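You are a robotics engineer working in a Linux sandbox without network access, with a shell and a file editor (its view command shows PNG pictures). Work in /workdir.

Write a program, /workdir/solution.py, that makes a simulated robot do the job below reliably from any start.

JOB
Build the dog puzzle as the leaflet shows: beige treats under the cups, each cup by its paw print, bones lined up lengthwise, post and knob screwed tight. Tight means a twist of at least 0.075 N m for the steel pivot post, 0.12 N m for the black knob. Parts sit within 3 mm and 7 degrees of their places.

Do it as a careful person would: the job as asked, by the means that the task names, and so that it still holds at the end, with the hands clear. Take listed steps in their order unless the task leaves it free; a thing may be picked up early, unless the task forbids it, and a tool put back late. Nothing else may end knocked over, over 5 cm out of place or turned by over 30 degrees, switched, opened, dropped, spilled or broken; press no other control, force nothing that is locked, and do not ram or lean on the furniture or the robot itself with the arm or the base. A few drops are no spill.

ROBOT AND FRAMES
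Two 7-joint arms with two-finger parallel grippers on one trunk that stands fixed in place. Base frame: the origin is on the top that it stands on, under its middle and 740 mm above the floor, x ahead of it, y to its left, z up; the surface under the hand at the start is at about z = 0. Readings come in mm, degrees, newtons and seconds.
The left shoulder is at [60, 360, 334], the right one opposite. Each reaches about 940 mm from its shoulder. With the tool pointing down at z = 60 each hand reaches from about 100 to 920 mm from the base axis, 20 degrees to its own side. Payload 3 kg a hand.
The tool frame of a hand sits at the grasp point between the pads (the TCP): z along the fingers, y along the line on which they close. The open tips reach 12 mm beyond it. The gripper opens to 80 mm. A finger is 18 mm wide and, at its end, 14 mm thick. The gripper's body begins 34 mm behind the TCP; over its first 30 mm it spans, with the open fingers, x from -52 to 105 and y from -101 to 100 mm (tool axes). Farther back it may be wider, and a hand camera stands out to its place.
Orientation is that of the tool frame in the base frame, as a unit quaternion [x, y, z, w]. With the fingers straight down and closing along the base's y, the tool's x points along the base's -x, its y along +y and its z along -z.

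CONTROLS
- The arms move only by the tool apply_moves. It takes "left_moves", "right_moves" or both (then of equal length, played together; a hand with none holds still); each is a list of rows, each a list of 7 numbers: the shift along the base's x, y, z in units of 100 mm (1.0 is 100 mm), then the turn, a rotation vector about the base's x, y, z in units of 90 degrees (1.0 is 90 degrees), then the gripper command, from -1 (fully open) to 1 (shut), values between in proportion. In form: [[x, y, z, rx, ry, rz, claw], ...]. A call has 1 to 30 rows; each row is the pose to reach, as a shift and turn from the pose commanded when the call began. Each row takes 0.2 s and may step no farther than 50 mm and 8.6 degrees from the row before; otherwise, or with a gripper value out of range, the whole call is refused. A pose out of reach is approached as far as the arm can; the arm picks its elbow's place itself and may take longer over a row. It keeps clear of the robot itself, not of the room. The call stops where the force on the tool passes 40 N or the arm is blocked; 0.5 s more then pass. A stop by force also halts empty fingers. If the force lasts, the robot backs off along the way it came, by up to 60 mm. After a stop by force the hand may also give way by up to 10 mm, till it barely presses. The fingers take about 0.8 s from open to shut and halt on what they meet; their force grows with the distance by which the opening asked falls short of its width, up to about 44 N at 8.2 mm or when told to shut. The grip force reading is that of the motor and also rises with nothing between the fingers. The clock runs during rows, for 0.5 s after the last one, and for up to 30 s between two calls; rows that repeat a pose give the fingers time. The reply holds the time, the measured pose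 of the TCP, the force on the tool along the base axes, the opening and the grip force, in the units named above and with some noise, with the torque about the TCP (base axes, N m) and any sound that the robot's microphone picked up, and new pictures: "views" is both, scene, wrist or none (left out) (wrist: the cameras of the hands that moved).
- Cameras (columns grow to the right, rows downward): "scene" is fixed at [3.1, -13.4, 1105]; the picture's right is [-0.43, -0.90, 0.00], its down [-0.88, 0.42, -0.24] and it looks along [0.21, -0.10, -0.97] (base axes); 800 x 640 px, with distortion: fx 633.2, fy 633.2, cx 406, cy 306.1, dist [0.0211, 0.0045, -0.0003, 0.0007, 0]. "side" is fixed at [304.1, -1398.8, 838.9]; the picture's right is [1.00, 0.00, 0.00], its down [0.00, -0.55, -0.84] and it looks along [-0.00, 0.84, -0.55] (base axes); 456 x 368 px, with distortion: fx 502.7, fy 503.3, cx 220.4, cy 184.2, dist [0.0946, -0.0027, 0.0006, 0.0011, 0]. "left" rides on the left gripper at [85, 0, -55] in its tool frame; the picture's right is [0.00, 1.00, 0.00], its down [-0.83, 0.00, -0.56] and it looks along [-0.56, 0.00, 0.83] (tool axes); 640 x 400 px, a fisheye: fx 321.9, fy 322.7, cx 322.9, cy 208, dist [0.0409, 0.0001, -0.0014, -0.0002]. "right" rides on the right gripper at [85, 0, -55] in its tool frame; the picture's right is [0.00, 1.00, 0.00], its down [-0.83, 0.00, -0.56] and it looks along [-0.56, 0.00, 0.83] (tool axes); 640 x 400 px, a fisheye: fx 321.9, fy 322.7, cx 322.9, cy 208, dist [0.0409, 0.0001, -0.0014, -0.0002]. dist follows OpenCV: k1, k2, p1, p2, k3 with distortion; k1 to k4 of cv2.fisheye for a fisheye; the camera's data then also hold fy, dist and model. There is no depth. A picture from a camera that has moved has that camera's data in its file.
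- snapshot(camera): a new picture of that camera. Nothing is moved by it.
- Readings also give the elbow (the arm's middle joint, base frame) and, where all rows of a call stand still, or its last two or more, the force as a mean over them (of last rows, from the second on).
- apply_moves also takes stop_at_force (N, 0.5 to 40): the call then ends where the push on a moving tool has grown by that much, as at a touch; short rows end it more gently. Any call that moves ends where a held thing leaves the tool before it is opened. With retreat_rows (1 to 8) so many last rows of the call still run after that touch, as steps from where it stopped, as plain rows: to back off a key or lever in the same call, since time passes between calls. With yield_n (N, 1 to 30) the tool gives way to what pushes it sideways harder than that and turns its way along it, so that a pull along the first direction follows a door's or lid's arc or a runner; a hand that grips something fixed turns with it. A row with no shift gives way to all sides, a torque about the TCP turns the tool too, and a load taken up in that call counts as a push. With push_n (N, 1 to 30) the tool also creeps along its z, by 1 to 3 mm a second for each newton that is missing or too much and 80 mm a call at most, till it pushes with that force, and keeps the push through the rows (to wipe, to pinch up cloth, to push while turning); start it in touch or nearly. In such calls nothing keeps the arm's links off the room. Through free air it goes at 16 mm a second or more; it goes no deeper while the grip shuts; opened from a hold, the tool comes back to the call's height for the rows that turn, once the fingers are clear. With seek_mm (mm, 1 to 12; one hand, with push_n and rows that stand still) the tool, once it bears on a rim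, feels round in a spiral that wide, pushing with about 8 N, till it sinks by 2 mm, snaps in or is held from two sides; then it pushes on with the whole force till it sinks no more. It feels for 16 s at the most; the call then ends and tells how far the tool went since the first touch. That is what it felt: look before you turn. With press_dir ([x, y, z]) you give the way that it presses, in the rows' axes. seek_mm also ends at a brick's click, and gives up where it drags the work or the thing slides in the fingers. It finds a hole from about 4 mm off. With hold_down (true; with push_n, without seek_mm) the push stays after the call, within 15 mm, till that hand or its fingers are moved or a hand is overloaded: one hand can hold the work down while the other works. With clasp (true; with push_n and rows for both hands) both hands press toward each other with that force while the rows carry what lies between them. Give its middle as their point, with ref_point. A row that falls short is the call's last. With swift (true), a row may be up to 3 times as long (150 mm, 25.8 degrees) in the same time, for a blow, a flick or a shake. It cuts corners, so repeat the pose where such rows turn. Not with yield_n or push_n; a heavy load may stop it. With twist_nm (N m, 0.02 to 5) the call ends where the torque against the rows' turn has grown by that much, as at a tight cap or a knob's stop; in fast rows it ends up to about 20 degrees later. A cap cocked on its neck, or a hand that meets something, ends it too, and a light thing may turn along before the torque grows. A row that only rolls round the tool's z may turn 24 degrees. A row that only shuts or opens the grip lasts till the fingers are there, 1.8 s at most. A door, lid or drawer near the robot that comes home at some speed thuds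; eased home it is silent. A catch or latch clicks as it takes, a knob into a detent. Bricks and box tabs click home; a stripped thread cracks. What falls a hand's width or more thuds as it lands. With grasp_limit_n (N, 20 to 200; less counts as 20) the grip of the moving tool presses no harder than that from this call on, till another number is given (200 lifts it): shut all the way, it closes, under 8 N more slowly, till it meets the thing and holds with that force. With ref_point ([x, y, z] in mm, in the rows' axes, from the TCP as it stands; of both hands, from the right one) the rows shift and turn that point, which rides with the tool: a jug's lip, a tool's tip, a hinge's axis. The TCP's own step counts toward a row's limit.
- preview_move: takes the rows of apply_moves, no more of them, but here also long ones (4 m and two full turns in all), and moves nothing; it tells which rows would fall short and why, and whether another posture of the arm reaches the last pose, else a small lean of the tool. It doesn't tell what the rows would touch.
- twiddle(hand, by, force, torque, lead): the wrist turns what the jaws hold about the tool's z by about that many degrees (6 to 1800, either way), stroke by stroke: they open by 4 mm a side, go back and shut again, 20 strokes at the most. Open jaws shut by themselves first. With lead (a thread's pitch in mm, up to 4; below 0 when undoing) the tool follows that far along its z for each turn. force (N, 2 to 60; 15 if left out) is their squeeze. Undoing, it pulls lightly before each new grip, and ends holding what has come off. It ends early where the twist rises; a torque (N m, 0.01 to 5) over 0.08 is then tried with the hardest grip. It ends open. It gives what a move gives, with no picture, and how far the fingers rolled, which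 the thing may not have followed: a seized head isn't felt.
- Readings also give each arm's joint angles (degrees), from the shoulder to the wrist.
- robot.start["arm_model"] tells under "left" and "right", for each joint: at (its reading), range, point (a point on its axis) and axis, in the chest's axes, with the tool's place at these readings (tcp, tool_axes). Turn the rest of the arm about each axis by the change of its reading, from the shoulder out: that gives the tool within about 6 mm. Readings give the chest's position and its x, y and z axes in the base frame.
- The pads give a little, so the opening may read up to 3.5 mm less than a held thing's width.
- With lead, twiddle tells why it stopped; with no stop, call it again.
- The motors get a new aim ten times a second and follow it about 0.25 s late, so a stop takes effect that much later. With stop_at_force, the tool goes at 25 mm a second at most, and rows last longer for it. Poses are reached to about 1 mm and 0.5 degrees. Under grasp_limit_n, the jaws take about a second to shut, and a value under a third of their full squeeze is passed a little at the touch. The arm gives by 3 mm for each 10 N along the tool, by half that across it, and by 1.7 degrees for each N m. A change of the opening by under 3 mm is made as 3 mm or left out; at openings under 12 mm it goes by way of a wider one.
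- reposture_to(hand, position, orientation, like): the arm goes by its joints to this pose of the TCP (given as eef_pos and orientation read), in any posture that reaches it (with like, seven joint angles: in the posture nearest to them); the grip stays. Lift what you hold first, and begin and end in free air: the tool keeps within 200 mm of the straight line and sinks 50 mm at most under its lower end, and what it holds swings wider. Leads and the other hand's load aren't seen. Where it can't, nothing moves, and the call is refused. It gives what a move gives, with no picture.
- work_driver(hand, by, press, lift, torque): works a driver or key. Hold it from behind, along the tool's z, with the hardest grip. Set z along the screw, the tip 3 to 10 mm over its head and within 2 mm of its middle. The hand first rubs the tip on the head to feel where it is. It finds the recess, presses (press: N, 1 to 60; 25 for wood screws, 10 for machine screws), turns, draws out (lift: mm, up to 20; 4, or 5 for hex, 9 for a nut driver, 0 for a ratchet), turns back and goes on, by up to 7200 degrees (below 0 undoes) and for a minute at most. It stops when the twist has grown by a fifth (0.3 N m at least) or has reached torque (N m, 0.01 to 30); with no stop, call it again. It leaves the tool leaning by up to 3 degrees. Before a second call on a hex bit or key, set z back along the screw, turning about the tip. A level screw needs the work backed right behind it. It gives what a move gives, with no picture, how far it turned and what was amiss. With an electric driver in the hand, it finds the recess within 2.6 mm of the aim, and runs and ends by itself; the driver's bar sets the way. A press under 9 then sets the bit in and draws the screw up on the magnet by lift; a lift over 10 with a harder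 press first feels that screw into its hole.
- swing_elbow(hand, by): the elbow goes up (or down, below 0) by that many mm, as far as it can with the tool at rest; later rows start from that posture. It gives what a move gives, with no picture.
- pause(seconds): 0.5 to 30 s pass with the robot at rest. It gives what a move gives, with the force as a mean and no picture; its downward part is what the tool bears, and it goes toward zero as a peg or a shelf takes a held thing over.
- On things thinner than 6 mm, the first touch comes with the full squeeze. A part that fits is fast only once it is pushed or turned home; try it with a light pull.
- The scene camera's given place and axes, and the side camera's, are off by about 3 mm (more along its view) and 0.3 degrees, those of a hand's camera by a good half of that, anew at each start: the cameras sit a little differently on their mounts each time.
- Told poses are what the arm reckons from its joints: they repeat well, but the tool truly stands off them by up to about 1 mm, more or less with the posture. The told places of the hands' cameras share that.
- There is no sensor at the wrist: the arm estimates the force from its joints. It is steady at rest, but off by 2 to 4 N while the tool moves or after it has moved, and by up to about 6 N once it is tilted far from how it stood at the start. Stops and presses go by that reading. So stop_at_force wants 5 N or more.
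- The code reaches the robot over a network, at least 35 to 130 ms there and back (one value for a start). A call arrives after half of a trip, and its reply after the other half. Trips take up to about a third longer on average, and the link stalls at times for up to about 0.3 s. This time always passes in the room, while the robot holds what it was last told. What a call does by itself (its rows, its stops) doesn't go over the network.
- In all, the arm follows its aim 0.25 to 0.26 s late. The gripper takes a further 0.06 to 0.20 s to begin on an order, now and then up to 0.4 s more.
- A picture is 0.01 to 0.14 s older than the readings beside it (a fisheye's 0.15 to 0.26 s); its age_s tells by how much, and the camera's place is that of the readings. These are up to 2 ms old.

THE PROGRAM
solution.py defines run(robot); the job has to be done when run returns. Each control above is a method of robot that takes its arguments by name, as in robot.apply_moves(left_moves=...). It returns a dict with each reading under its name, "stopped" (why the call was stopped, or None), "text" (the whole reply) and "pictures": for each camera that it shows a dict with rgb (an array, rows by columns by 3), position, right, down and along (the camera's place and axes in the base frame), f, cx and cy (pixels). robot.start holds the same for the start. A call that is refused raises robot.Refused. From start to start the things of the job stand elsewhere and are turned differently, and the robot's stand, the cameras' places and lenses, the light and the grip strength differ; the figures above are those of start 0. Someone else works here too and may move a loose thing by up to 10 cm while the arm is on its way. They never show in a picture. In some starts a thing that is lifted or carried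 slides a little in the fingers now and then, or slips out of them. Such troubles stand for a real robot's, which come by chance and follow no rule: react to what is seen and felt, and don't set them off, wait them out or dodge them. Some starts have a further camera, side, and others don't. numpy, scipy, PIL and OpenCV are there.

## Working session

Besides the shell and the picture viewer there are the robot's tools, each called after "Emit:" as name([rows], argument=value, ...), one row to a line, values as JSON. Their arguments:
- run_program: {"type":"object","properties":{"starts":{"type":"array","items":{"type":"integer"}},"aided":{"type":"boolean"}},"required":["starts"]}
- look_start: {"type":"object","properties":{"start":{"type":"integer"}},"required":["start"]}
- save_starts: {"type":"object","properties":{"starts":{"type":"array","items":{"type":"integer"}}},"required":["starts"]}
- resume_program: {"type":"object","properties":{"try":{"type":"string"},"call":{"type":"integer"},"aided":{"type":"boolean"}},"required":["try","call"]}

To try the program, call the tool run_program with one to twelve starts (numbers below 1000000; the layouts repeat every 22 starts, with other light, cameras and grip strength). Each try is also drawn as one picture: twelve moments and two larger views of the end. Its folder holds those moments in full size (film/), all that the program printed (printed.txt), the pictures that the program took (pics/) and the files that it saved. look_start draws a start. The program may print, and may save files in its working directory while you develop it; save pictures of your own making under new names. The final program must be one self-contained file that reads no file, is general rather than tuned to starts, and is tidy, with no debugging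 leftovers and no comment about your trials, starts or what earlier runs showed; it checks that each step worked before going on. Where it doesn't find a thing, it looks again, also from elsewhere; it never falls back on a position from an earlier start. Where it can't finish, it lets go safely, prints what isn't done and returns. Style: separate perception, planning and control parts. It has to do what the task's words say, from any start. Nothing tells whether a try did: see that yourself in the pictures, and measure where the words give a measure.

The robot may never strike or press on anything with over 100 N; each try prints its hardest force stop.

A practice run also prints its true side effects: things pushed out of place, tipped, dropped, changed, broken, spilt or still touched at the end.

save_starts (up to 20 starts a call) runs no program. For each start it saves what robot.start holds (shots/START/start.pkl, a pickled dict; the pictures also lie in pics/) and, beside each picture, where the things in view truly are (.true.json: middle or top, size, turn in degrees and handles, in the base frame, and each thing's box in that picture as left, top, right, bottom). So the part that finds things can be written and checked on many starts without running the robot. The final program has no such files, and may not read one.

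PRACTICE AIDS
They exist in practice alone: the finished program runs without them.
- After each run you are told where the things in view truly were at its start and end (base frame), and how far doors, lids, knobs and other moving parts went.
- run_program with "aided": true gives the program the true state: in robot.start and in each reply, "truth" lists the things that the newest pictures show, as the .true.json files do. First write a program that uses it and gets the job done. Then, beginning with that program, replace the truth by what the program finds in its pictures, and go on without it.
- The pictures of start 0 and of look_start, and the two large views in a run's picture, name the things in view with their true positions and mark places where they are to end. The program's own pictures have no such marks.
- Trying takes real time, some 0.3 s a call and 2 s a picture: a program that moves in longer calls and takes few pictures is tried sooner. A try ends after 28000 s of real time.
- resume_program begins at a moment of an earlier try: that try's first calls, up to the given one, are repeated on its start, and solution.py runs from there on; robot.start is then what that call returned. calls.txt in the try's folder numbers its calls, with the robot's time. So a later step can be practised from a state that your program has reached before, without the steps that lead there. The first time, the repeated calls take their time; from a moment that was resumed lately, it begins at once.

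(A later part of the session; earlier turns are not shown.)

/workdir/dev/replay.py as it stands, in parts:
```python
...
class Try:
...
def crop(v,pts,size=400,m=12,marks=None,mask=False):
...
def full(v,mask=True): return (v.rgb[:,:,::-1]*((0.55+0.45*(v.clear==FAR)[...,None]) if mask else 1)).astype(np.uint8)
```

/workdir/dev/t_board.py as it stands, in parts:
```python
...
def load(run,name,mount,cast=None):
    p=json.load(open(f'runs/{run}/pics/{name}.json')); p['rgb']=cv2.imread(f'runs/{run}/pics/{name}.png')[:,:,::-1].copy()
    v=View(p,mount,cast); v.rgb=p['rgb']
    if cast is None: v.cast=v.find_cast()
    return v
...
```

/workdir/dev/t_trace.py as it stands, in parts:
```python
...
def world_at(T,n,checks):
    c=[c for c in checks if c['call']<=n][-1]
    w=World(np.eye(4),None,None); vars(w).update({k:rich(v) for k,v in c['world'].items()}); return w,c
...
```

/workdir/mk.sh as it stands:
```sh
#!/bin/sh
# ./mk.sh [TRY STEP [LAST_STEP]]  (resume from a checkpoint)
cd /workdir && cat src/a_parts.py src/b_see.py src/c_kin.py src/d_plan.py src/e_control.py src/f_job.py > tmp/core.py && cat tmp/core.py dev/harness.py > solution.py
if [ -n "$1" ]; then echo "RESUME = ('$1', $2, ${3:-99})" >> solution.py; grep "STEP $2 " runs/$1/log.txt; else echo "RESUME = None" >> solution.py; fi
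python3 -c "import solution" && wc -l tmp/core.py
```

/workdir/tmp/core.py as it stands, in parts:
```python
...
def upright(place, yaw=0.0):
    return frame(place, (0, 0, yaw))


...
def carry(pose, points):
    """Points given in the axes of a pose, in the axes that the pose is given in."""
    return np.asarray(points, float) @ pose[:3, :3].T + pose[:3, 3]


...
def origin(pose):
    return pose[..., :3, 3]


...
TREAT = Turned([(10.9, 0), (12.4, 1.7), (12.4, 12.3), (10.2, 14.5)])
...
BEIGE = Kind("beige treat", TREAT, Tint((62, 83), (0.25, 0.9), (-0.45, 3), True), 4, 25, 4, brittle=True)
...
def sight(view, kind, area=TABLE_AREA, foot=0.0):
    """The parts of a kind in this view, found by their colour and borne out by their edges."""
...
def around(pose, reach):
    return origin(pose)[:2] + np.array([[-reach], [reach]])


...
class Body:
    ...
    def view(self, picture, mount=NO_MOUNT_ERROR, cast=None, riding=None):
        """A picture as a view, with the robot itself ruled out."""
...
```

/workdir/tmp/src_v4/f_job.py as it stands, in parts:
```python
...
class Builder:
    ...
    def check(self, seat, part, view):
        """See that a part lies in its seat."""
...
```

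```bash
cd /workdir; head -24 runs/093_start1099/log.txt | cut -c1-160
```

```text
#12 t27 calib left [-1.2 -0.6 3.8 -0.2 0.0 0.1] 0.99 [304.5 -211.4 0.0] -99.82
#20 t44 calib right [-0.8 -0.3 0.7 -0.2 -0.0 -0.0] 0.98 [304.5 -210.3 0.0] -99.75
#20 t44 STEP 0 beige treat
#20 t44 plan beige treat [371.2 -5.1 0.0] left 4.85 -75.00 Grip(width=25, pitch=0, offset=0.0, side=0.0, skew=0.0, tip=0.0, higher=0.0, wall=False) [50.5 29.8 0
#24 t65 board moved [14.9 26.4 0.6] -0.87 0.94 0.55
#24 t65 seen [372.0 -6.4 0.0] 0.60 1.53 False
#24 t65 plan beige treat [372.0 -6.4 0.0] left 7.62 -105.00 Grip(width=25, pitch=8, offset=0.0, side=0.0, skew=0.0, tip=0.0, higher=0.0, wall=False) [66.2 30.0 
#26 t69 seen [371.8 -6.5 0.0] 0.64 0.31 False
#28 t74 bottom [371.7 -6.3 0.3] 0.97 0.71 [2.6 0.0 17.2]
#29 t76 grip 23.00 8.80
#33 t81 held [0.7 -0.3 0.0] [0.1 -0.0 -0.0] 0.93 0.75 23.00
#33 t81 base board [-0.4 -0.7 0.3] -0.01 0.92 0.76
#36 t86 lower False 0.16 [-0.0 -0.1 0.2] [-0.2 -0.3 -0.3]
#39 t90 base board [-0.2 -0.1 0.4] -0.00 0.92 0.85
#39 t90 rest beige treat [0.5 1.0 1.9] 0.00 0.88 1.00
#39 t90 STEP 1 beige treat
#39 t90 plan beige treat [244.9 51.2 0.0] left 2.44 -105.00 Grip(width=25, pitch=0, offset=0.0, side=0.0, skew=0.0, tip=0.0, higher=0.0, wall=False) [61.8 20.9 
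#41 t93 seen [244.0 51.1 0.0] 0.66 0.94 False
#43 t97 bottom [244.0 51.3 0.2] 0.99 1.00 [-0.0 -0.2 15.5]
#44 t99 grip 23.00 9.30
#48 t104 held [0.6 -0.3 -0.6] [0.2 0.4 0.0] 0.93 0.74 23.00
#48 t104 base board [0.9 0.8 0.3] 0.03 0.94 0.63
#51 t110 lower False -0.24 [0.4 -0.5 -0.2] [0.2 -0.1 -0.5]
#54 t113 base board [-0.1 -0.4 0.3] 0.02 0.88 0.63
```

```bash
cd /workdir && ./mk.sh
```

```text
2375 tmp/core.py
```

Emit:
run_program(starts=[1108,1109,1110,1111,1112,1113,1114,1115,1116,1117,1118,1119])

```text
start 1108: the program ran to its end; ended at 879 s after 355 calls; force stops 0; side effects: none; picture: runs/094_start1108/film.png
truly, at the start (base frame, mm): puzzle board middle [261.0, -222.0, 15.0], turned -87.0 degrees; beige dog treat middle [155.0, -20.0, 8.0], turned -15.0 degrees; red hiding cup middle [296.0, 145.0, 26.0], turned -104.0 degrees; beige dog treat middle [69.0, 73.0, 8.0], turned 148.0 degrees; blue hiding cup middle [81.0, 172.0, 26.0], turned -95.0 degrees; beige dog treat middle [283.0, 5.0, 8.0], turned 163.0 degrees; yellow hiding cup middle [427.0, -130.0, 26.0], turned 96.0 degrees; beige dog treat middle [322.0, 75.0, 8.0], turned -73.0 degrees; green hiding cup middle [603.0, 137.0, 26.0], turned -62.0 degrees; orange treat bone middle [191.0, -523.0, 11.0], turned -68.0 degrees; brown dog treat middle [338.0, 13.0, 8.0], turned -105.0 degrees; brown dog treat middle [361.0, 169.0, 8.0], turned 0.0 degrees; teal treat bone middle [315.0, -519.0, 11.0], turned -101.0 degrees; brown dog treat middle [584.0, -35.0, 8.0], turned 115.0 degrees; brown dog treat middle [458.0, 82.0, 8.0], turned -113.0 degrees; white cover bone middle [473.0, -504.0, 8.0], turned -67.0 degrees
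truly, at the end (base frame, mm): puzzle board middle [257.0, -221.0, 15.0], turned -88.0 degrees; beige dog treat middle [211.0, -101.0, 22.0], turned 3.0 degrees; red hiding cup middle [212.0, -100.0, 49.0], turned -57.0 degrees; blue hiding cup middle [295.0, -97.0, 49.0], turned -78.0 degrees; beige dog treat middle [294.0, -98.0, 22.0], turned 165.0 degrees; yellow hiding cup middle [220.0, -344.0, 49.0], turned 39.0 degrees; beige dog treat middle [219.0, -344.0, 22.0], turned 139.0 degrees; green hiding cup middle [302.0, -341.0, 49.0], turned -148.0 degrees; orange treat bone middle [257.0, -221.0, 56.0], turned 93.0 degrees; brown dog treat middle [255.0, -171.0, 57.0], turned -178.0 degrees; brown dog treat middle [259.0, -272.0, 77.0], turned -48.0 degrees; teal treat bone middle [257.0, -222.0, 77.0], turned 92.0 degrees; brown dog treat middle [259.0, -271.0, 56.0], turned 163.0 degrees; brown dog treat middle [256.0, -171.0, 78.0], turned -155.0 degrees; white cover bone middle [257.0, -222.0, 95.0], turned -88.0 degrees; grey spacer middle [258.0, -220.0, 38.0], turned 14.0 degrees

start 1109: the program ran to its end; ended at 1619 s after 605 calls; force stops 0; side effects: none; picture: runs/094_start1109/film.png
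truly, at the start (base frame, mm): puzzle board middle [284.0, 186.0, 15.0], turned 96.0 degrees; beige dog treat middle [165.0, 387.0, 8.0], turned -107.0 degrees; red hiding cup middle [351.0, 669.0, 26.0], turned 18.0 degrees; beige dog treat middle [314.0, 522.0, 8.0], turned 87.0 degrees; blue hiding cup middle [212.0, 555.0, 26.0], turned -111.0 degrees; beige dog treat middle [272.0, 395.0, 8.0], turned 32.0 degrees; yellow hiding cup middle [463.0, 345.0, 26.0], turned 100.0 degrees; beige dog treat middle [239.0, 448.0, 8.0], turned -70.0 degrees; green hiding cup middle [596.0, 528.0, 26.0], turned -156.0 degrees; orange treat bone middle [122.0, -106.0, 11.0], turned -98.0 degrees; brown dog treat middle [381.0, 392.0, 8.0], turned -105.0 degrees; brown dog treat middle [438.0, 451.0, 8.0], turned 166.0 degrees; teal treat bone middle [322.0, -114.0, 11.0], turned -111.0 degrees; brown dog treat middle [502.0, 463.0, 8.0], turned -94.0 degrees; brown dog treat middle [324.0, 441.0, 8.0], turned 28.0 degrees; white cover bone middle [431.0, -178.0, 8.0], turned -79.0 degrees
truly, at the end (base frame, mm): puzzle board middle [284.0, 185.0, 15.0], turned 96.0 degrees; beige dog treat middle [165.0, 387.0, 8.0], turned -107.0 degrees; red hiding cup middle [338.0, 68.0, 49.0], turned 9.0 degrees; beige dog treat middle [337.0, 68.0, 22.0], turned -88.0 degrees; blue hiding cup middle [255.0, 59.0, 49.0], turned -120.0 degrees; yellow hiding cup middle [313.0, 312.0, 49.0], turned -165.0 degrees; beige dog treat middle [313.0, 311.0, 22.0], turned -50.0 degrees; green hiding cup middle [229.0, 302.0, 49.0], turned -120.0 degrees; orange treat bone middle [284.0, 185.0, 56.0], turned -84.0 degrees; brown dog treat middle [289.0, 136.0, 57.0], turned -83.0 degrees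; brown dog treat middle [288.0, 134.0, 78.0], turned 113.0 degrees; teal treat bone middle [283.0, 186.0, 76.0], turned -84.0 degrees; brown dog treat middle [277.0, 236.0, 77.0], turned -43.0 degrees; brown dog treat middle [278.0, 235.0, 56.0], turned -116.0 degrees; white cover bone middle [284.0, 185.0, 94.0], turned -84.0 degrees; grey spacer middle [284.0, 185.0, 38.0], turned -20.0 degrees
no arm can take the beige treat where it lies
no arm can take the beige treat where it lies
no arm can take the beige treat where it lies
no arm can take the beige treat where it lies
no arm can take the beige treat where it lies
no arm can take the beige treat where it lies
the right arm was stopped: stopped (right hand): the held thing left the tool; the commanded pose is now the measured one
the right hand was held up on its way down

start 1110: the program ran to its end; ended at 884 s after 346 calls; force stops 0; side effects: none; picture: runs/094_start1110/film.png
truly, at the start (base frame, mm): puzzle board middle [305.0, -10.0, 15.0], turned -90.0 degrees; beige dog treat middle [201.0, 206.0, 8.0], turned -42.0 degrees; red hiding cup middle [332.0, 444.0, 26.0], turned -38.0 degrees; beige dog treat middle [215.0, 321.0, 8.0], turned 99.0 degrees; blue hiding cup middle [88.0, 210.0, 26.0], turned 8.0 degrees; beige dog treat middle [325.0, 244.0, 8.0], turned -16.0 degrees; yellow hiding cup middle [588.0, 141.0, 26.0], turned -73.0 degrees; beige dog treat middle [302.0, 360.0, 8.0], turned -121.0 degrees; green hiding cup middle [402.0, 318.0, 26.0], turned -161.0 degrees; orange treat bone middle [192.0, -226.0, 11.0], turned -175.0 degrees; brown dog treat middle [403.0, 208.0, 8.0], turned 80.0 degrees; brown dog treat middle [330.0, 292.0, 8.0],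 turned 160.0 degrees; teal treat bone middle [281.0, -347.0, 11.0], turned 166.0 degrees; brown dog treat middle [501.0, 189.0, 8.0], turned 121.0 degrees; brown dog treat middle [576.0, 216.0, 8.0], turned 162.0 degrees; white cover bone middle [440.0, -314.0, 8.0], turned -106.0 degrees
truly, at the end (base frame, mm): puzzle board middle [304.0, -10.0, 15.0], turned -90.0 degrees; beige dog treat middle [262.0, -132.0, 22.0], turned -12.0 degrees; red hiding cup middle [262.0, 112.0, 49.0], turned -8.0 degrees; beige dog treat middle [345.0, -132.0, 22.0], turned 94.0 degrees; blue hiding cup middle [345.0, 111.0, 49.0], turned -7.0 degrees; beige dog treat middle [263.0, 112.0, 22.0], turned -24.0 degrees; yellow hiding cup middle [261.0, -133.0, 49.0], turned -74.0 degrees; beige dog treat middle [346.0, 112.0, 22.0], turned -90.0 degrees; green hiding cup middle [345.0, -133.0, 49.0], turned -176.0 degrees; orange treat bone middle [303.0, -10.0, 56.0], turned -90.0 degrees; brown dog treat middle [303.0, 41.0, 57.0], turned 95.0 degrees; brown dog treat middle [304.0, 40.0, 78.0], turned 115.0 degrees; teal treat bone middle [303.0, -10.0, 77.0], turned 90.0 degrees; brown dog treat middle [304.0, -61.0, 56.0], turned -164.0 degrees; brown dog treat middle [303.0, -61.0, 77.0], turned -167.0 degrees; white cover bone middle [304.0, -10.0, 95.0], turned -90.0 degrees

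start 1111: the program ran to its end; ended at 935 s after 388 calls; force stops 0; side effects: none; picture: runs/094_start1111/film.png
truly, at the start (base frame, mm): puzzle board middle [298.0, -208.0, 15.0], turned -91.0 degrees; beige dog treat middle [131.0, -45.0, 8.0], turned 70.0 degrees; red hiding cup middle [331.0, 187.0, 26.0], turned 28.0 degrees; beige dog treat middle [43.0, 71.0, 8.0], turned 13.0 degrees; blue hiding cup middle [222.0, 123.0, 26.0], turned 39.0 degrees; beige dog treat middle [169.0, 9.0, 8.0], turned -104.0 degrees; yellow hiding cup middle [438.0, -132.0, 26.0], turned -46.0 degrees; beige dog treat middle [222.0, 7.0, 8.0], turned -148.0 degrees; green hiding cup middle [519.0, 124.0, 26.0], turned -27.0 degrees; orange treat bone middle [189.0, -471.0, 11.0], turned 33.0 degrees; brown dog treat middle [432.0, -61.0, 8.0], turned -31.0 degrees; brown dog treat middle [475.0, 38.0, 8.0], turned 127.0 degrees; teal treat bone middle [314.0, -533.0, 11.0], turned -95.0 degrees; brown dog treat middle [327.0, 52.0, 8.0], turned -77.0 degrees; brown dog treat middle [366.0, 108.0, 8.0], turned -92.0 degrees; white cover bone middle [441.0, -531.0, 8.0], turned -77.0 degrees
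truly, at the end (base frame, mm): puzzle board middle [298.0, -207.0, 15.0], turned -91.0 degrees; red hiding cup middle [258.0, -84.0, 49.0], turned 72.0 degrees; blue hiding cup middle [341.0, -85.0, 49.0], turned -5.0 degrees; yellow hiding cup middle [255.0, -328.0, 49.0], turned -106.0 degrees; beige dog treat middle [257.0, -84.0, 22.0], turned -149.0 degrees; green hiding cup middle [338.0, -329.0, 49.0], turned -13.0 degrees; orange treat bone middle [298.0, -207.0, 56.0], turned -90.0 degrees; brown dog treat middle [298.0, -156.0, 57.0], turned -75.0 degrees; brown dog treat middle [298.0, -156.0, 78.0], turned 126.0 degrees; teal treat bone middle [297.0, -207.0, 76.0], turned 89.0 degrees; brown dog treat middle [298.0, -258.0, 56.0], turned -17.0 degrees; brown dog treat middle [297.0, -258.0, 77.0], turned -79.0 degrees; white cover bone middle [298.0, -207.0, 94.0], turned -91.0 degrees; grey spacer middle [297.0, -207.0, 38.0], turned -134.0 degrees; brass collar middle [298.0, -207.0, 109.0], turned 26.0 degrees; steel pivot post middle [298.0, -207.0, 73.0], turned -151.0 degrees
the blue cup isn't between the fingers

start 1112: the program ran to its end; ended at 970 s after 377 calls; force stops 0; side effects: none; picture: runs/094_start1112/film.png
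truly, at the start (base frame, mm): puzzle board middle [305.0, 190.0, 15.0], turned -90.0 degrees; beige dog treat middle [177.0, 327.0, 8.0], turned -55.0 degrees; red hiding cup middle [348.0, 604.0, 26.0], turned 112.0 degrees; beige dog treat middle [195.0, 508.0, 8.0], turned -141.0 degrees; blue hiding cup middle [231.0, 593.0, 26.0], turned 146.0 degrees; beige dog treat middle [282.0, 460.0, 8.0], turned -82.0 degrees; yellow hiding cup middle [472.0, 282.0, 26.0], turned -12.0 degrees; beige dog treat middle [224.0, 425.0, 8.0], turned -110.0 degrees; green hiding cup middle [473.0, 597.0, 26.0], turned -95.0 degrees; orange treat bone middle [157.0, -70.0, 11.0], turned -21.0 degrees; brown dog treat middle [416.0, 398.0, 8.0], turned 157.0 degrees; brown dog treat middle [344.0, 521.0, 8.0], turned 135.0 degrees; teal treat bone middle [288.0, -92.0, 11.0], turned -90.0 degrees; brown dog treat middle [581.0, 287.0, 8.0], turned 101.0 degrees; brown dog treat middle [473.0, 397.0, 8.0], turned -77.0 degrees; white cover bone middle [455.0, -164.0, 8.0], turned 81.0 degrees
truly, at the end (base frame, mm): puzzle board middle [305.0, 189.0, 15.0], turned -90.0 degrees; beige dog treat middle [347.0, 66.0, 22.0], turned -76.0 degrees; red hiding cup middle [263.0, 311.0, 49.0], turned 127.0 degrees; beige dog treat middle [346.0, 311.0, 22.0], turned -125.0 degrees; blue hiding cup middle [347.0, 312.0, 49.0], turned 101.0 degrees; beige dog treat middle [262.0, 311.0, 22.0], turned 54.0 degrees; yellow hiding cup middle [263.0, 68.0, 49.0], turned -87.0 degrees; beige dog treat middle [262.0, 67.0, 22.0], turned -49.0 degrees; green hiding cup middle [347.0, 68.0, 49.0], turned 130.0 degrees; orange treat bone middle [305.0, 190.0, 56.0], turned -90.0 degrees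; brown dog treat middle [305.0, 241.0, 56.0], turned -173.0 degrees; brown dog treat middle [304.0, 138.0, 78.0], turned 45.0 degrees; teal treat bone middle [304.0, 189.0, 77.0], turned -90.0 degrees; brown dog treat middle [305.0, 140.0, 57.0], turned -167.0 degrees; white cover bone middle [305.0, 190.0, 95.0], turned 90.0 degrees; grey spacer middle [304.0, 189.0, 38.0], turned 172.0 degrees

start 1113: the program ran to its end; ended at 873 s after 356 calls; force stops 0; side effects: none; picture: runs/094_start1113/film.png
truly, at the start (base frame, mm): puzzle board middle [322.0, -186.0, 15.0], turned -93.0 degrees; beige dog treat middle [141.0, -50.0, 8.0], turned 20.0 degrees; red hiding cup middle [286.0, 228.0, 26.0], turned 21.0 degrees; beige dog treat middle [135.0, 15.0, 8.0], turned 130.0 degrees; blue hiding cup middle [166.0, 183.0, 26.0], turned 71.0 degrees; beige dog treat middle [299.0, 31.0, 8.0], turned -111.0 degrees; yellow hiding cup middle [566.0, -92.0, 26.0], turned 136.0 degrees; beige dog treat middle [228.0, 27.0, 8.0], turned -43.0 degrees; green hiding cup middle [444.0, 173.0, 26.0], turned 94.0 degrees; orange treat bone middle [199.0, -496.0, 11.0], turned -44.0 degrees; brown dog treat middle [402.0, 43.0, 8.0], turned -117.0 degrees; brown dog treat middle [356.0, 117.0, 8.0], turned -29.0 degrees; teal treat bone middle [326.0, -488.0, 11.0], turned -96.0 degrees; brown dog treat middle [564.0, 12.0, 8.0], turned 146.0 degrees; brown dog treat middle [469.0, 86.0, 8.0], turned -1.0 degrees; white cover bone middle [428.0, -506.0, 8.0], turned 101.0 degrees
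truly, at the end (base frame, mm): puzzle board middle [319.0, -183.0, 15.0], turned -94.0 degrees; beige dog treat middle [271.0, -303.0, 22.0], turned 32.0 degrees; red hiding cup middle [285.0, -59.0, 49.0], turned 47.0 degrees; beige dog treat middle [353.0, -308.0, 22.0], turned 110.0 degrees; blue hiding cup middle [369.0, -64.0, 49.0], turned 38.0 degrees; beige dog treat middle [285.0, -59.0, 22.0], turned -129.0 degrees; yellow hiding cup middle [270.0, -302.0, 49.0], turned 133.0 degrees; beige dog treat middle [369.0, -65.0, 22.0], turned -61.0 degrees; green hiding cup middle [354.0, -308.0, 49.0], turned 120.0 degrees; orange treat bone middle [319.0, -183.0, 56.0], turned 86.0 degrees; brown dog treat middle [323.0, -132.0, 56.0], turned -122.0 degrees; brown dog treat middle [323.0, -132.0, 77.0], turned -92.0 degrees; teal treat bone middle [319.0, -183.0, 77.0], turned 87.0 degrees; brown dog treat middle [317.0, -234.0, 78.0], turned -4.0 degrees; white cover bone middle [319.0, -183.0, 95.0], turned 86.0 degrees; grey spacer middle [319.0, -183.0, 38.0], turned 80.0 degrees

start 1114: the program ran to its end; ended at 934 s after 374 calls; force stops 0; side effects: none; picture: runs/094_start1114/film.png
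truly, at the start (base frame, mm): puzzle board middle [321.0, -222.0, 15.0], turned -87.0 degrees; beige dog treat middle [128.0, -30.0, 8.0], turned 141.0 degrees; red hiding cup middle [386.0, 220.0, 26.0], turned 109.0 degrees; beige dog treat middle [201.0, 8.0, 8.0], turned -27.0 degrees; blue hiding cup middle [163.0, 113.0, 26.0], turned 33.0 degrees; beige dog treat middle [169.0, -85.0, 8.0], turned -173.0 degrees; yellow hiding cup middle [498.0, -168.0, 26.0], turned 177.0 degrees; beige dog treat middle [260.0, 4.0, 8.0], turned 14.0 degrees; green hiding cup middle [504.0, 37.0, 26.0], turned 149.0 degrees; orange treat bone middle [151.0, -487.0, 11.0], turned 130.0 degrees; brown dog treat middle [471.0, -101.0, 8.0], turned -86.0 degrees; brown dog treat middle [398.0, 12.0, 8.0], turned 78.0 degrees; teal treat bone middle [298.0, -499.0, 11.0], turned -118.0 degrees; brown dog treat middle [570.0, -153.0, 8.0], turned 37.0 degrees; brown dog treat middle [492.0, 144.0, 8.0], turned -13.0 degrees; white cover bone middle [463.0, -462.0, 8.0], turned -5.0 degrees
truly, at the end (base frame, mm): puzzle board middle [318.0, -220.0, 15.0], turned -87.0 degrees; beige dog treat middle [284.0, -345.0, 22.0], turned 174.0 degrees; red hiding cup middle [269.0, -101.0, 49.0], turned 81.0 degrees; beige dog treat middle [367.0, -340.0, 22.0], turned -53.0 degrees; blue hiding cup middle [353.0, -96.0, 49.0], turned -24.0 degrees; beige dog treat middle [271.0, -101.0, 22.0], turned -148.0 degrees; yellow hiding cup middle [283.0, -345.0, 49.0], turned 165.0 degrees; beige dog treat middle [354.0, -95.0, 22.0], turned 32.0 degrees; green hiding cup middle [366.0, -340.0, 49.0], turned 166.0 degrees; orange treat bone middle [318.0, -220.0, 56.0], turned 94.0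 degrees; brown dog treat middle [316.0, -170.0, 56.0], turned -127.0 degrees; brown dog treat middle [315.0, -170.0, 77.0], turned 52.0 degrees; teal treat bone middle [319.0, -220.0, 76.0], turned 93.0 degrees; brown dog treat middle [321.0, -269.0, 57.0], turned 100.0 degrees; brown dog treat middle [322.0, -270.0, 78.0], turned -55.0 degrees; white cover bone middle [319.0, -220.0, 94.0], turned 93.0 degrees

start 1115: the program ran to its end; ended at 887 s after 368 calls; force stops 0; side effects: none; picture: runs/094_start1115/film.png
truly, at the start (base frame, mm): puzzle board middle [324.0, -132.0, 15.0], turned -88.0 degrees; beige dog treat middle [215.0, 103.0, 8.0], turned -142.0 degrees; red hiding cup middle [287.0, 329.0, 26.0], turned -4.0 degrees; beige dog treat middle [141.0, 83.0, 8.0], turned 154.0 degrees; blue hiding cup middle [99.0, 170.0, 26.0], turned -82.0 degrees; beige dog treat middle [283.0, 93.0, 8.0], turned -12.0 degrees; yellow hiding cup middle [516.0, 22.0, 26.0], turned 86.0 degrees; beige dog treat middle [201.0, 185.0, 8.0], turned -96.0 degrees; green hiding cup middle [392.0, 311.0, 26.0], turned -26.0 degrees; orange treat bone middle [207.0, -499.0, 11.0], turned -97.0 degrees; brown dog treat middle [458.0, 43.0, 8.0], turned 157.0 degrees; brown dog treat middle [253.0, 213.0, 8.0], turned -84.0 degrees; teal treat bone middle [311.0, -410.0, 11.0], turned -100.0 degrees; brown dog treat middle [435.0, 119.0, 8.0], turned -92.0 degrees; brown dog treat middle [437.0, 166.0, 8.0], turned -123.0 degrees; white cover bone middle [433.0, -399.0, 8.0], turned -80.0 degrees
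truly, at the end (base frame, mm): puzzle board middle [323.0, -132.0, 15.0], turned -88.0 degrees; beige dog treat middle [362.0, -9.0, 22.0], turned -155.0 degrees; red hiding cup middle [278.0, -12.0, 49.0], turned 12.0 degrees; beige dog treat middle [285.0, -255.0, 22.0], turned -144.0 degrees; blue hiding cup middle [362.0, -8.0, 49.0], turned -111.0 degrees; beige dog treat middle [278.0, -12.0, 22.0], turned -10.0 degrees; yellow hiding cup middle [285.0, -256.0, 49.0], turned 28.0 degrees; beige dog treat middle [369.0, -253.0, 22.0], turned -124.0 degrees; green hiding cup middle [368.0, -253.0, 49.0], turned -10.0 degrees; orange treat bone middle [323.0, -133.0, 56.0], turned -89.0 degrees; brown dog treat middle [322.0, -82.0, 56.0], turned 144.0 degrees; brown dog treat middle [325.0, -182.0, 78.0], turned -157.0 degrees; teal treat bone middle [323.0, -132.0, 77.0], turned -88.0 degrees; brown dog treat middle [324.0, -184.0, 57.0], turned -106.0 degrees; brown dog treat middle [323.0, -81.0, 77.0], turned -151.0 degrees; white cover bone middle [323.0, -132.0, 95.0], turned 92.0 degrees

start 1116: the program ran to its end; ended at 951 s after 373 calls; force stops 0; side effects: none; picture: runs/094_start1116/film.png
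truly, at the start (base frame, mm): puzzle board middle [264.0, -210.0, 15.0], turned 73.0 degrees; beige dog treat middle [173.0, 53.0, 8.0], turned 105.0 degrees; red hiding cup middle [294.0, 252.0, 26.0], turned 28.0 degrees; beige dog treat middle [140.0, 101.0, 8.0], turned 69.0 degrees; blue hiding cup middle [87.0, 175.0, 26.0], turned 76.0 degrees; beige dog treat middle [231.0, 4.0, 8.0], turned 82.0 degrees; yellow hiding cup middle [454.0, -152.0, 26.0], turned 105.0 degrees; beige dog treat middle [250.0, 94.0, 8.0], turned -45.0 degrees; green hiding cup middle [416.0, 285.0, 26.0], turned 81.0 degrees; orange treat bone middle [122.0, -500.0, 11.0], turned -118.0 degrees; brown dog treat middle [321.0, 15.0, 8.0], turned -96.0 degrees; brown dog treat middle [344.0, 81.0, 8.0], turned -111.0 degrees; teal treat bone middle [281.0, -491.0, 11.0], turned -100.0 degrees; brown dog treat middle [473.0, 30.0, 8.0], turned -113.0 degrees; brown dog treat middle [462.0, 110.0, 8.0], turned 137.0 degrees; white cover bone middle [386.0, -560.0, 8.0], turned -88.0 degrees
truly, at the end (base frame, mm): puzzle board middle [263.0, -210.0, 15.0], turned 73.0 degrees; beige dog treat middle [187.0, -314.0, 22.0], turned 108.0 degrees; red hiding cup middle [268.0, -339.0, 49.0], turned 86.0 degrees; beige dog treat middle [259.0, -80.0, 22.0], turned 112.0 degrees; blue hiding cup middle [187.0, -314.0, 49.0], turned 164.0 degrees; beige dog treat middle [269.0, -339.0, 22.0], turned 110.0 degrees; yellow hiding cup middle [339.0, -106.0, 49.0], turned 119.0 degrees; beige dog treat middle [339.0, -104.0, 22.0], turned -61.0 degrees; green hiding cup middle [258.0, -80.0, 49.0], turned 5.0 degrees; orange treat bone middle [264.0, -209.0, 56.0], turned 73.0 degrees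; brown dog treat middle [250.0, -258.0, 56.0], turned -158.0 degrees; brown dog treat middle [279.0, -161.0, 57.0], turned -172.0 degrees; teal treat bone middle [264.0, -209.0, 77.0], turned 73.0 degrees; brown dog treat middle [250.0, -257.0, 77.0], turned -167.0 degrees; brown dog treat middle [279.0, -160.0, 78.0], turned 75.0 degrees; white cover bone middle [264.0, -209.0, 95.0], turned 73.0 degrees

start 1117: the program ran to its end; ended at 921 s after 379 calls; force stops 0; side effects: none; picture: runs/094_start1117/film.png
truly, at the start (base frame, mm): puzzle board middle [294.0, -219.0, 15.0], turned -96.0 degrees; beige dog treat middle [135.0, -3.0, 8.0], turned -83.0 degrees; red hiding cup middle [337.0, 265.0, 26.0], turned 0.0 degrees; beige dog treat middle [124.0, 43.0, 8.0], turned -115.0 degrees; blue hiding cup middle [239.0, 144.0, 26.0], turned 99.0 degrees; beige dog treat middle [401.0, 17.0, 8.0], turned -55.0 degrees; yellow hiding cup middle [506.0, -229.0, 26.0], turned -27.0 degrees; beige dog treat middle [349.0, -16.0, 8.0], turned -59.0 degrees; green hiding cup middle [564.0, 131.0, 26.0], turned 156.0 degrees; orange treat bone middle [197.0, -493.0, 11.0], turned -68.0 degrees; brown dog treat middle [228.0, 2.0, 8.0], turned -14.0 degrees; brown dog treat middle [479.0, 46.0, 8.0], turned -179.0 degrees; teal treat bone middle [324.0, -584.0, 11.0], turned 114.0 degrees; brown dog treat middle [632.0, -23.0, 8.0], turned -93.0 degrees; brown dog treat middle [543.0, 47.0, 8.0], turned 106.0 degrees; white cover bone middle [431.0, -511.0, 8.0], turned -95.0 degrees
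truly, at the end (base frame, mm): puzzle board middle [293.0, -218.0, 15.0], turned -96.0 degrees; beige dog treat middle [239.0, -335.0, 22.0], turned 31.0 degrees; red hiding cup middle [263.0, -92.0, 49.0], turned -80.0 degrees; blue hiding cup middle [347.0, -101.0, 49.0], turned 93.0 degrees; beige dog treat middle [347.0, -100.0, 22.0], turned -76.0 degrees; yellow hiding cup middle [239.0, -335.0, 49.0], turned -77.0 degrees; beige dog treat middle [265.0, -92.0, 22.0], turned -77.0 degrees; green hiding cup middle [323.0, -343.0, 49.0], turned 165.0 degrees; orange treat bone middle [294.0, -218.0, 56.0], turned 84.0 degrees; brown dog treat middle [298.0, -166.0, 56.0], turned -50.0 degrees; brown dog treat middle [288.0, -268.0, 57.0], turned -118.0 degrees; teal treat bone middle [293.0, -218.0, 77.0], turned -96.0 degrees; brown dog treat middle [298.0, -167.0, 77.0], turned 41.0 degrees; white cover bone middle [293.0, -218.0, 95.0], turned 83.0 degrees; grey spacer middle [293.0, -217.0, 38.0], turned 85.0 degrees; brass collar middle [293.0, -218.0, 110.0], turned 82.0 degrees
the part slipped out of the fingers
the part slipped out of the fingers

start 1118: the program ran to its end; ended at 911 s after 348 calls; force stops 0; side effects: none; picture: runs/094_start1118/film.png
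truly, at the start (base frame, mm): puzzle board middle [277.0, 81.0, 15.0], turned -78.0 degrees; beige dog treat middle [121.0, 185.0, 8.0], turned 136.0 degrees; red hiding cup middle [379.0, 491.0, 26.0], turned -176.0 degrees; beige dog treat middle [200.0, 409.0, 8.0], turned 171.0 degrees; blue hiding cup middle [252.0, 494.0, 26.0], turned -157.0 degrees; beige dog treat middle [290.0, 333.0, 8.0], turned -123.0 degrees; yellow hiding cup middle [513.0, 252.0, 26.0], turned -83.0 degrees; beige dog treat middle [352.0, 302.0, 8.0], turned -102.0 degrees; green hiding cup middle [547.0, 463.0, 26.0], turned 83.0 degrees; orange treat bone middle [178.0, -170.0, 11.0], turned -25.0 degrees; brown dog treat middle [401.0, 291.0, 8.0], turned 164.0 degrees; brown dog treat middle [242.0, 362.0, 8.0], turned -78.0 degrees; teal treat bone middle [344.0, -198.0, 11.0], turned -87.0 degrees; brown dog treat middle [406.0, 420.0, 8.0], turned -30.0 degrees; brown dog treat middle [311.0, 385.0, 8.0], turned -96.0 degrees; white cover bone middle [424.0, -190.0, 8.0], turned -94.0 degrees
truly, at the end (base frame, mm): puzzle board middle [277.0, 81.0, 15.0], turned -78.0 degrees; beige dog treat middle [261.0, -48.0, 22.0], turned 162.0 degrees; red hiding cup middle [211.0, 191.0, 49.0], turned 167.0 degrees; beige dog treat middle [344.0, -31.0, 22.0], turned -154.0 degrees; blue hiding cup middle [294.0, 209.0, 49.0], turned -176.0 degrees; beige dog treat middle [293.0, 209.0, 22.0], turned -110.0 degrees; yellow hiding cup middle [343.0, -30.0, 49.0], turned -101.0 degrees; beige dog treat middle [213.0, 192.0, 22.0], turned -59.0 degrees; green hiding cup middle [261.0, -48.0, 49.0], turned 24.0 degrees; orange treat bone middle [277.0, 81.0, 56.0], turned -78.0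 degrees; brown dog treat middle [267.0, 131.0, 56.0], turned 131.0 degrees; brown dog treat middle [289.0, 31.0, 78.0], turned -95.0 degrees; teal treat bone middle [277.0, 81.0, 77.0], turned -78.0 degrees; brown dog treat middle [267.0, 129.0, 77.0], turned -168.0 degrees; brown dog treat middle [288.0, 31.0, 57.0], turned -7.0 degrees; white cover bone middle [277.0, 80.0, 95.0], turned -79.0 degrees

start 1119: the program ran to its end; ended at 975 s after 395 calls; force stops 0; side effects: none; picture: runs/094_start1119/film.png
truly, at the start (base frame, mm): puzzle board middle [286.0, -190.0, 15.0], turned -95.0 degrees; beige dog treat middle [125.0, -104.0, 8.0], turned -68.0 degrees; red hiding cup middle [330.0, 240.0, 26.0], turned 13.0 degrees; beige dog treat middle [198.0, 89.0, 8.0], turned 87.0 degrees; blue hiding cup middle [167.0, 206.0, 26.0], turned -98.0 degrees; beige dog treat middle [266.0, 26.0, 8.0], turned -99.0 degrees; yellow hiding cup middle [490.0, -173.0, 26.0], turned -154.0 degrees; beige dog treat middle [249.0, 141.0, 8.0], turned 169.0 degrees; green hiding cup middle [555.0, 184.0, 26.0], turned 54.0 degrees; orange treat bone middle [200.0, -478.0, 11.0], turned -129.0 degrees; brown dog treat middle [408.0, 37.0, 8.0], turned -98.0 degrees; brown dog treat middle [395.0, 103.0, 8.0], turned -91.0 degrees; teal treat bone middle [309.0, -499.0, 11.0], turned -91.0 degrees; brown dog treat middle [600.0, -122.0, 8.0], turned -147.0 degrees; brown dog treat middle [490.0, 18.0, 8.0], turned 114.0 degrees; white cover bone middle [444.0, -571.0, 8.0], turned 59.0 degrees
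truly, at the end (base frame, mm): puzzle board middle [286.0, -189.0, 15.0], turned -95.0 degrees; red hiding cup middle [255.0, -63.0, 49.0], turned 68.0 degrees; blue hiding cup middle [337.0, -72.0, 49.0], turned -147.0 degrees; beige dog treat middle [255.0, -66.0, 22.0], turned -118.0 degrees; yellow hiding cup middle [234.0, -308.0, 49.0], turned 141.0 degrees; beige dog treat middle [318.0, -314.0, 22.0], turned -105.0 degrees; green hiding cup middle [317.0, -314.0, 49.0], turned -41.0 degrees; orange treat bone middle [286.0, -189.0, 56.0], turned -95.0 degrees; brown dog treat middle [291.0, -139.0, 57.0], turned -163.0 degrees; brown dog treat middle [289.0, -137.0, 78.0], turned -145.0 degrees; teal treat bone middle [286.0, -189.0, 76.0], turned 85.0 degrees; brown dog treat middle [282.0, -240.0, 77.0], turned 163.0 degrees; brown dog treat middle [283.0, -239.0, 56.0], turned -176.0 degrees; white cover bone middle [286.0, -189.0, 94.0], turned 85.0 degrees; grey spacer middle [286.0, -189.0, 38.0], turned 149.0 degrees; brass collar middle [286.0, -188.0, 109.0], turned 69.0 degrees
the part slipped out of the fingers
the part slipped out of the fingers
```

```bash
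cd /workdir; N=9 python3 dev/sum.py 094 | cut -c1-200
```

```text
== 094_start1108
 4 red cup  |#103 t204 lower True 4.92 [-0.3 -0.4 4.9] [-0.4 -0.9 -0.6]
 4 red cup  |#103 t204 seek [-0.3 -0.4 4.9]
 7 green cup|#151 t287 lower True 4.45 [0.0 0.2 4.5] [-0.4 1.4 -1.3]
 7 green cup|#151 t287 seek [0.0 0.2 4.5]
 7 green cup|#152 t289 lower True 4.05 [0.0 0.3 4.1] [0.1 0.4 -1.9]
 7 green cup|#153 t306 seek [-8.3 1.8 -1.7]
 7 green cup|#158 t312 base board [-3.0 -0.4 1.2] -1.23 0.87 0.49
 17 collar  |#328 t684 lower True 13.36 [0.6 -0.2 13.4] [0.0 -0.2 -1.1]
 17 collar  |#328 t684 seek [0.6 -0.2 13.4]
== 094_start1109
 0 beige tre|#31 t84 held [0.6 -0.0 -3.5] [0.0 -0.1 0.0] 0.72 0.83 23.10
 3 beige tre|#72 t162 plan yellow cup [461.9 345.0 0.0] right 12.24 60.00 (p=36, o=0, s=0.0, k=0.0, tip=0.0, higher=0.0, wall=False) [59.9 51.4
 3 beige tre|#90 t211 PRINT no arm can take the beige treat where it lies
 3 beige tre|#95 t239 search [462.7 345.1] False
 3 beige tre|#97 t243 search [375.0 229.3] False
 3 beige tre|#99 t248 search [375.0 479.3] False
 3 beige tre|#101 t253 search [575.0 229.3] False
 3 beige tre|#103 t257 search [575.0 479.3] False
 3 beige tre|#105 t262 search [145.0 229.3] False
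...
 16 white bo|#558 t1365 held [-0.4 0.8 -4.9] [-0.2 0.0 -0.1] 0.87 0.59 33.70
 18 knob    |#599 t1610 twiddle True 710.00 [282.7, 185.7, 132.4]
== 094_start1110
 6 yellow cu|#111 t221 search [347.7 110.2] False
 6 yellow cu|#113 t224 search [375.0 33.0] False
 6 yellow cu|#115 t229 search [375.0 283.0] False
 6 yellow cu|#117 t234 search [145.0 33.0] False
 6 yellow cu|#119 t239 search [575.0 33.0] False
 6 yellow cu|#121 t243 search [145.0 283.0] False
 6 yellow cu|#123 t248 search [575.0 283.0] True
 9 spacer   |#189 t442 lower True 37.01 [0.0 0.1 37.0] [-0.5 -0.3 -1.1]
 9 spacer   |#189 t442 seek [0.0 0.1 37.0]
...
 9 spacer   |#189 t442 seek [0.0 0.1 37.0]
 16 white bo|#303 t652 held [0.5 0.1 -6.4] [0.0 -0.5 -0.0] 0.76 0.61 33.70
== 094_start1111
 5 blue cup |#112 t221 bottom [223.3 123.1 -0.4] 0.01 0.97 [0.4 0.2 45.5]
 5 blue cup |#112 t221 PRINT the blue cup isn't between the fingers
 5 blue cup |#127 t245 lower True 4.55 [0.2 0.2 4.6] [-0.1 -0.1 2.4]
 5 blue cup |#127 t245 seek [0.2 0.2 4.6]
 5 blue cup |#128 t246 lower True 4.45 [0.1 0.1 4.5] [-1.1 -1.0 2.6]
 5 blue cup |#129 t248    stopped: stopped in row 3 (right hand): it sank and bears again, or is held from two sides; the commanded pose is now
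 5 blue cup |#129 t248 seek [-0.4 -0.7 -1.2]
 9 spacer   |#189 t438 seen [139.6 -234.8 0.0] 0.39 0.94 False
 9 spacer   |#201 t456 lower True 35.98 [-0.1 -0.1 36.0] [-1.7 -0.9 -0.9]
...
 10 orange b|#205 t463 plan orange bone [191.5 -470.8 0.0] left 36.75 33.03 (p=-31, o=57.0, s=0.0, k=0.0, tip=0.0, higher=0.0, wall=False) [54.
 13 teal bon|#275 t586 seen [315.4 -533.5 0.0] 0.79 5.67 False
== 094_start1112
 0 beige tre|#23 t69    pv: right hand would fall short: row 1 (row 1: the arm would meet the robot's body; short by 22.0 mm and 0.0 degrees; n
 3 beige tre|#76 t172 plan yellow cup [468.4 283.4 0.0] right 12.00 90.00 (p=30, o=0, s=0.0, k=0.0, tip=0.0, higher=0.0, wall=False) [60.5 44.4
 3 beige tre|#85 t196 held [-0.4 0.6 -2.4] [-0.1 0.0 0.0] 0.72 0.88 20.60
 3 beige tre|#86 t196 rake [174.8 327.6 0.0] 0.64 [187.5 324.4 74.8] [192.6 266.8 53.3] 0.00
== 094_start1113
 8 post     |#160 t303 lower True 8.03 [0.2 -0.5 8.0] [-0.9 1.0 1.0]
 8 post     |#160 t303 seek [0.2 -0.5 8.0]
 8 post     |#161 t305 lower True 7.33 [0.2 -0.6 7.3] [-0.4 0.8 0.6]
 8 post     |#162 t315    stopped: stopped in row 3 (left hand): it sank and bears again, or is held from two sides; the commanded pose is now 
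 8 post     |#162 t315 seek [-2.1 1.0 0.5]
 8 post     |#170 t396 base board [-2.8 1.7 -0.1] -0.23 0.98 0.63
 9 spacer   |#184 t417 lower True 36.92 [0.1 -0.2 36.9] [-0.8 0.1 1.2]
 9 spacer   |#184 t417 seek [0.1 -0.2 36.9]
 9 spacer   |#185 t418 lower True 36.72 [-0.2 -0.6 36.7] [0.4 0.3 0.0]
...
 9 spacer   |#186 t425    stopped: stopped in row 3 (left hand): it sank and bears again, or is held from two sides; the commanded pose is now 
 9 spacer   |#186 t425 seek [-1.5 0.7 -1.5]
== 094_start1114
 5 blue cup |#114 t225 lower True 5.11 [0.4 -0.1 5.1] [1.3 -3.0 1.3]
 5 blue cup |#114 t225 seek [0.4 -0.1 5.1]
 8 post     |#167 t394 twiddle True 455.00 [319.0, -219.9, 97.9]
 8 post     |#170 t398 base board [-3.6 2.0 -0.4] 0.15 0.89 0.57
 9 spacer   |#183 t418 lower True 35.61 [-0.1 -0.5 35.6] [0.9 2.3 -1.2]
 9 spacer   |#183 t418 seek [-0.1 -0.5 35.6]
 10 orange b|#187 t426 plan orange bone [150.8 -486.2 0.0] right 21.00 -49.74 (p=-38, o=57.0, s=0.0, k=0.0, tip=0.0, higher=0.0, wall=False) [-
== 094_start1115
 10 orange b|#190 t420 plan orange bone [206.5 -499.4 0.0] right 20.94 -97.06 (p=-38, o=57.0, s=0.0, k=0.0, tip=0.0, higher=0.0, wall=False) [-
== 094_start1116
 10 orange b|#185 t439 plan orange bone [123.4 -499.4 0.0] right 25.17 -118.20 (p=-45, o=57.0, s=0.0, k=0.0, tip=0.0, higher=0.0, wall=False) [
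 18 knob    |#367 t942 twiddle True 710.00 [263.2, -209.2, 134.6]
== 094_start1117
 6 yellow cu|#129 t249 held [0.5 -0.8 -6.1] [-0.7 0.2 0.0] 0.70 0.89 20.90
 6 yellow cu|#132 t254 lower True 5.24 [0.7 -1.0 5.2] [0.9 0.1 -0.7]
 6 yellow cu|#132 t254 seek [0.7 -1.0 5.2]
 6 yellow cu|#133 t256 lower True 5.04 [1.0 0.1 5.0] [1.0 0.1 -0.8]
 6 yellow cu|#134 t259    stopped: stopped in row 3 (left hand): it sank and bears again, or is held from two sides; the commanded pose is now 
 6 yellow cu|#134 t259 seek [-0.1 0.4 -0.3]
 12 brown tr|#230 t504 bottom [479.1 46.4 0.4] 0.37 1.00 [0.3 -0.0 15.7]
 13 teal bon|#252 t539    stopped: stopped in row 4 (right hand): the held thing left the tool; the commanded pose is now the measured one
 13 teal bon|#252 t539 SLIP apply_moves right [324.5 -583.6 98.7] from [324.7 -583.2 53.2] w 0.00
...
 13 teal bon|#262 t556 SLIP apply_moves right [310.1 -590.0 59.5] from [310.1 -589.8 53.0] w 0.00
 13 teal bon|#262 t556 PRINT the part slipped out of the fingers
== 094_start1118
            |#18 t43 calib right [2.4 0.4 0.0 0.2 -0.0 -0.1] 0.82 [277.4 80.3 -0.0] -77.86
 0 beige tre|#20 t63 seen [352.0 301.4 0.0] 0.61 5.32 False
 4 red cup  |#99 t212 lower True 5.69 [-0.3 0.5 5.7] [0.1 1.4 1.3]
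 4 red cup  |#99 t212 seek [-0.3 0.5 5.7]
 4 red cup  |#100 t213 lower True 5.19 [-0.2 0.3 5.2] [0.9 1.3 0.6]
 4 red cup  |#101 t220    stopped: stopped in row 3 (left hand): it sank and bears again, or is held from two sides; the commanded pose is now 
 4 red cup  |#101 t220 seek [-0.1 -1.8 5.5]
 4 red cup  |#102 t221 lower True 5.29 [-0.2 -1.6 5.3] [-0.5 1.4 2.9]
 11 brown tr|#228 t528 rest brown treat [-0.5 -1.9 4.0] 0.00 0.74 1.00
...
 14 brown tr|#277 t622 rest brown treat [1.6 -3.4 3.7] 0.00 0.82 1.00
 15 brown tr|#294 t658 rest brown treat [3.1 -1.8 3.5] 0.00 0.68 1.00
== 094_start1119
 2 beige tre|#64 t134 held [-0.6 0.2 -4.2] [0.0 -0.7 0.0] 0.97 0.81 23.30
 5 blue cup |#109 t216    stopped: stopped in row 4 (right hand): the held thing left the tool; the commanded pose is now the measured one
 5 blue cup |#109 t216 SLIP apply_moves right [166.9 205.7 75.3] from [167.2 205.1 44.9] w 0.00
 5 blue cup |#109 t216 PRINT the part slipped out of the fingers
 5 blue cup |#119 t235    stopped: stopped in row 1 (right hand): the held thing left the tool; the commanded pose is now the measured one
 5 blue cup |#119 t235 SLIP apply_moves right [138.0 187.6 78.8] from [137.9 187.4 75.4] w 0.00
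 5 blue cup |#119 t235 PRINT the part slipped out of the fingers
 7 green cup|#167 t325 lower True 4.54 [-0.5 -0.7 4.5] [-1.4 -0.5 3.4]
 7 green cup|#167 t325 seek [-0.5 -0.7 4.5]
...
 10 orange b|#213 t483 plan orange bone [199.2 -477.7 0.0] right 40.64 -129.22 (p=-52, o=57.0, s=0.0, k=0.0, tip=0.0, higher=0.0, wall=False) [
 10 orange b|#243 t549 held [-0.5 0.2 -6.2] [0.0 -0.1 -0.0] 0.92 0.65 33.80
```

```bash
cd /workdir && awk '/STEP 3 /,/STEP 4 /' runs/094_start1109/log.txt | grep -v " search " | cut -c1-260 | head -60; grep -l "165.0, 387" -r runs/*/truth* 2>/dev/null | head; ls runs/094_start1109
```

```text
#72 t162 STEP 3 beige treat
#72 t162 plan yellow cup [461.9 345.0 0.0] right 12.24 60.00 Grip(width=22, pitch=36, offset=0, side=0.0, skew=0.0, tip=0.0, higher=0.0, wall=False) [59.9 51.4 0.3 86.1 -2.4 6.4 2.3] -164.96 [189.4 378.8 30.0]
#75 t182 seen [461.7 345.6 0.0] 0.71 0.54 False
#77 t186 bottom [461.9 345.7 -0.1] 0.66 1.00 [27.8 0.1 39.2]
#78 t188 grip 20.80 35.80
#83 t197 held [-0.0 0.2 -0.1] [-0.2 -0.9 -0.0] 0.58 0.86 20.80
#85 t201 held [-0.8 0.1 0.1] [-0.2 0.7 0.0] 0.56 0.86 20.80
#87 t206 lower False -0.05 [0.0 0.7 -0.0] [-1.8 -1.9 6.6]
#90 t211 PRINT no arm can take the beige treat where it lies
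#131 t331 PRINT no arm can take the beige treat where it lies
#172 t446 PRINT no arm can take the beige treat where it lies
#207 t536 PRINT no arm can take the beige treat where it lies
#242 t631 PRINT no arm can take the beige treat where it lies
#282 t735 PRINT no arm can take the beige treat where it lies
#317 t831 FAILED too many setbacks
#317 t831 STEP 4 red cup
calls.txt
check.pkl
film
film.png
log.txt
pics
printed.txt
rec.pkl
solution.py
```

```bash
cd /workdir && cat > tmp/r1.py <<'EOF'
import sys; sys.path.insert(0,'dev')
from t_trace import *
T=Try('094_start1109'); checks=pickle.load(open(T.R+'/check.pkl','rb'))
for s in (0,1,2,3,4):
    w,c=world_at(T,checks[s]['call'],checks)
    print(s,[(p.kind.name,origin(p.pose)[:2].round(1),round(p.score,2)) for p in w.loose if p.kind is BEIGE])
w,c=world_at(T,72,checks)
for n in range(78,92):
    name,kw,rep=T.rec[n]; print(n,name,rep.get('right_eef_pos') if isinstance(rep,dict) else rep, list(rep.get('pictures',{})) if isinstance(rep,dict) else '')
v=T.view(83); cv2.imwrite('tmp/a.png',np.hstack([full(v),crop(v,carry(upright((165,387,0)),TREAT.skin),400,30,mask=True)[:400,:400] if 0 else cv2.resize(crop(v,carry(upright((165,387,0)),TREAT.skin),400,30,mask=True),(400,400))]))
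for p in sight(v,BEIGE,around(upright((165,387,0)),130)): print(origin(p.pose),p.score)
EOF
python3 tmp/r1.py; for r in $(ls -d runs/0[6-9]*_start* | awk -F'start' '{ if ($2%22==9) print $0}'); do echo $r; [ -f $r/log.txt ] && grep -E " rake |no arm|drag" $r/log.txt | head -3 | cut -c1-140; done
```

```text
0 [('beige treat', array([313.4, 522.8]), np.float64(0.59)), ('beige treat', array([271.3, 395.6]), np.float64(0.54)), ('beige treat', array([236.6, 448.4]), np.float64(0.52)), ('beige treat', array([158.6, 390.8]), np.float64(0.5))]
1 [('beige treat', array([158.6, 390.8]), np.float64(0.5)), ('beige treat', array([238.2, 448.2]), np.float64(0.71)), ('beige treat', array([270.8, 395.1]), np.float64(0.64))]
2 [('beige treat', array([236.4, 448.5]), np.float64(0.78)), ('beige treat', array([162.1, 387.3]), np.float64(0.7))]
3 [('beige treat', array([164.6, 386.8]), np.float64(0.63))]
4 [('beige treat', array([155. , 376.5]), np.float64(0.36))]
78 apply_moves [461.7, 345.2, 48.1] []
79 apply_moves [461.7, 345.2, 77.7] []
80 apply_moves [461.5, 345.3, 122.8] []
81 reposture_to [193.2, 362.3, 200.3] []
82 reposture_to [193.1, 363.0, 150.1] []
83 apply_moves [193.3, 363.0, 150.1] ['right']
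84 reposture_to [461.6, 345.3, 122.8] []
85 apply_moves [461.8, 345.4, 122.8] ['right']
86 apply_moves [462.4, 345.4, 57.6] []
87 apply_moves [462.9, 345.8, 48.2] []
88 apply_moves [463.0, 345.7, 48.2] []
89 apply_moves [462.6, 345.2, 75.0] []
90 apply_moves [463.1, 345.0, 120.4] ['right']
91 apply_moves [463.0, 345.0, 120.3] []
[153.03 385.64   0.  ] 0.2788252356540726
runs/067_start1043
#84 t191 rake [164.2 386.7 0.0] 0.62 [193.7 363.3 74.8] [207.2 398.7 54.8] 20.00
runs/081_start405
#86 t212 rake [164.4 387.7 0.0] 0.52 [194.2 363.8 76.4] [207.5 399.0 56.4] 20.00
#111 t261 rake [167.5 412.5 0.0] 0.70 [185.3 415.8 72.7] [210.3 413.3 51.2] 0.00
runs/082_start1065
#84 t191 rake [164.7 386.9 0.0] 0.66 [194.5 362.1 76.3] [208.0 397.5 56.3] 20.00
runs/087_start1087
#84 t188 rake [164.3 387.3 0.0] 0.70 [193.2 363.3 75.1] [206.6 398.6 55.1] 20.00
runs/094_start1109
#90 t211 PRINT no arm can take the beige treat where it lies
#131 t331 PRINT no arm can take the beige treat where it lies
#172 t446 PRINT no arm can take the beige treat where it lies
```

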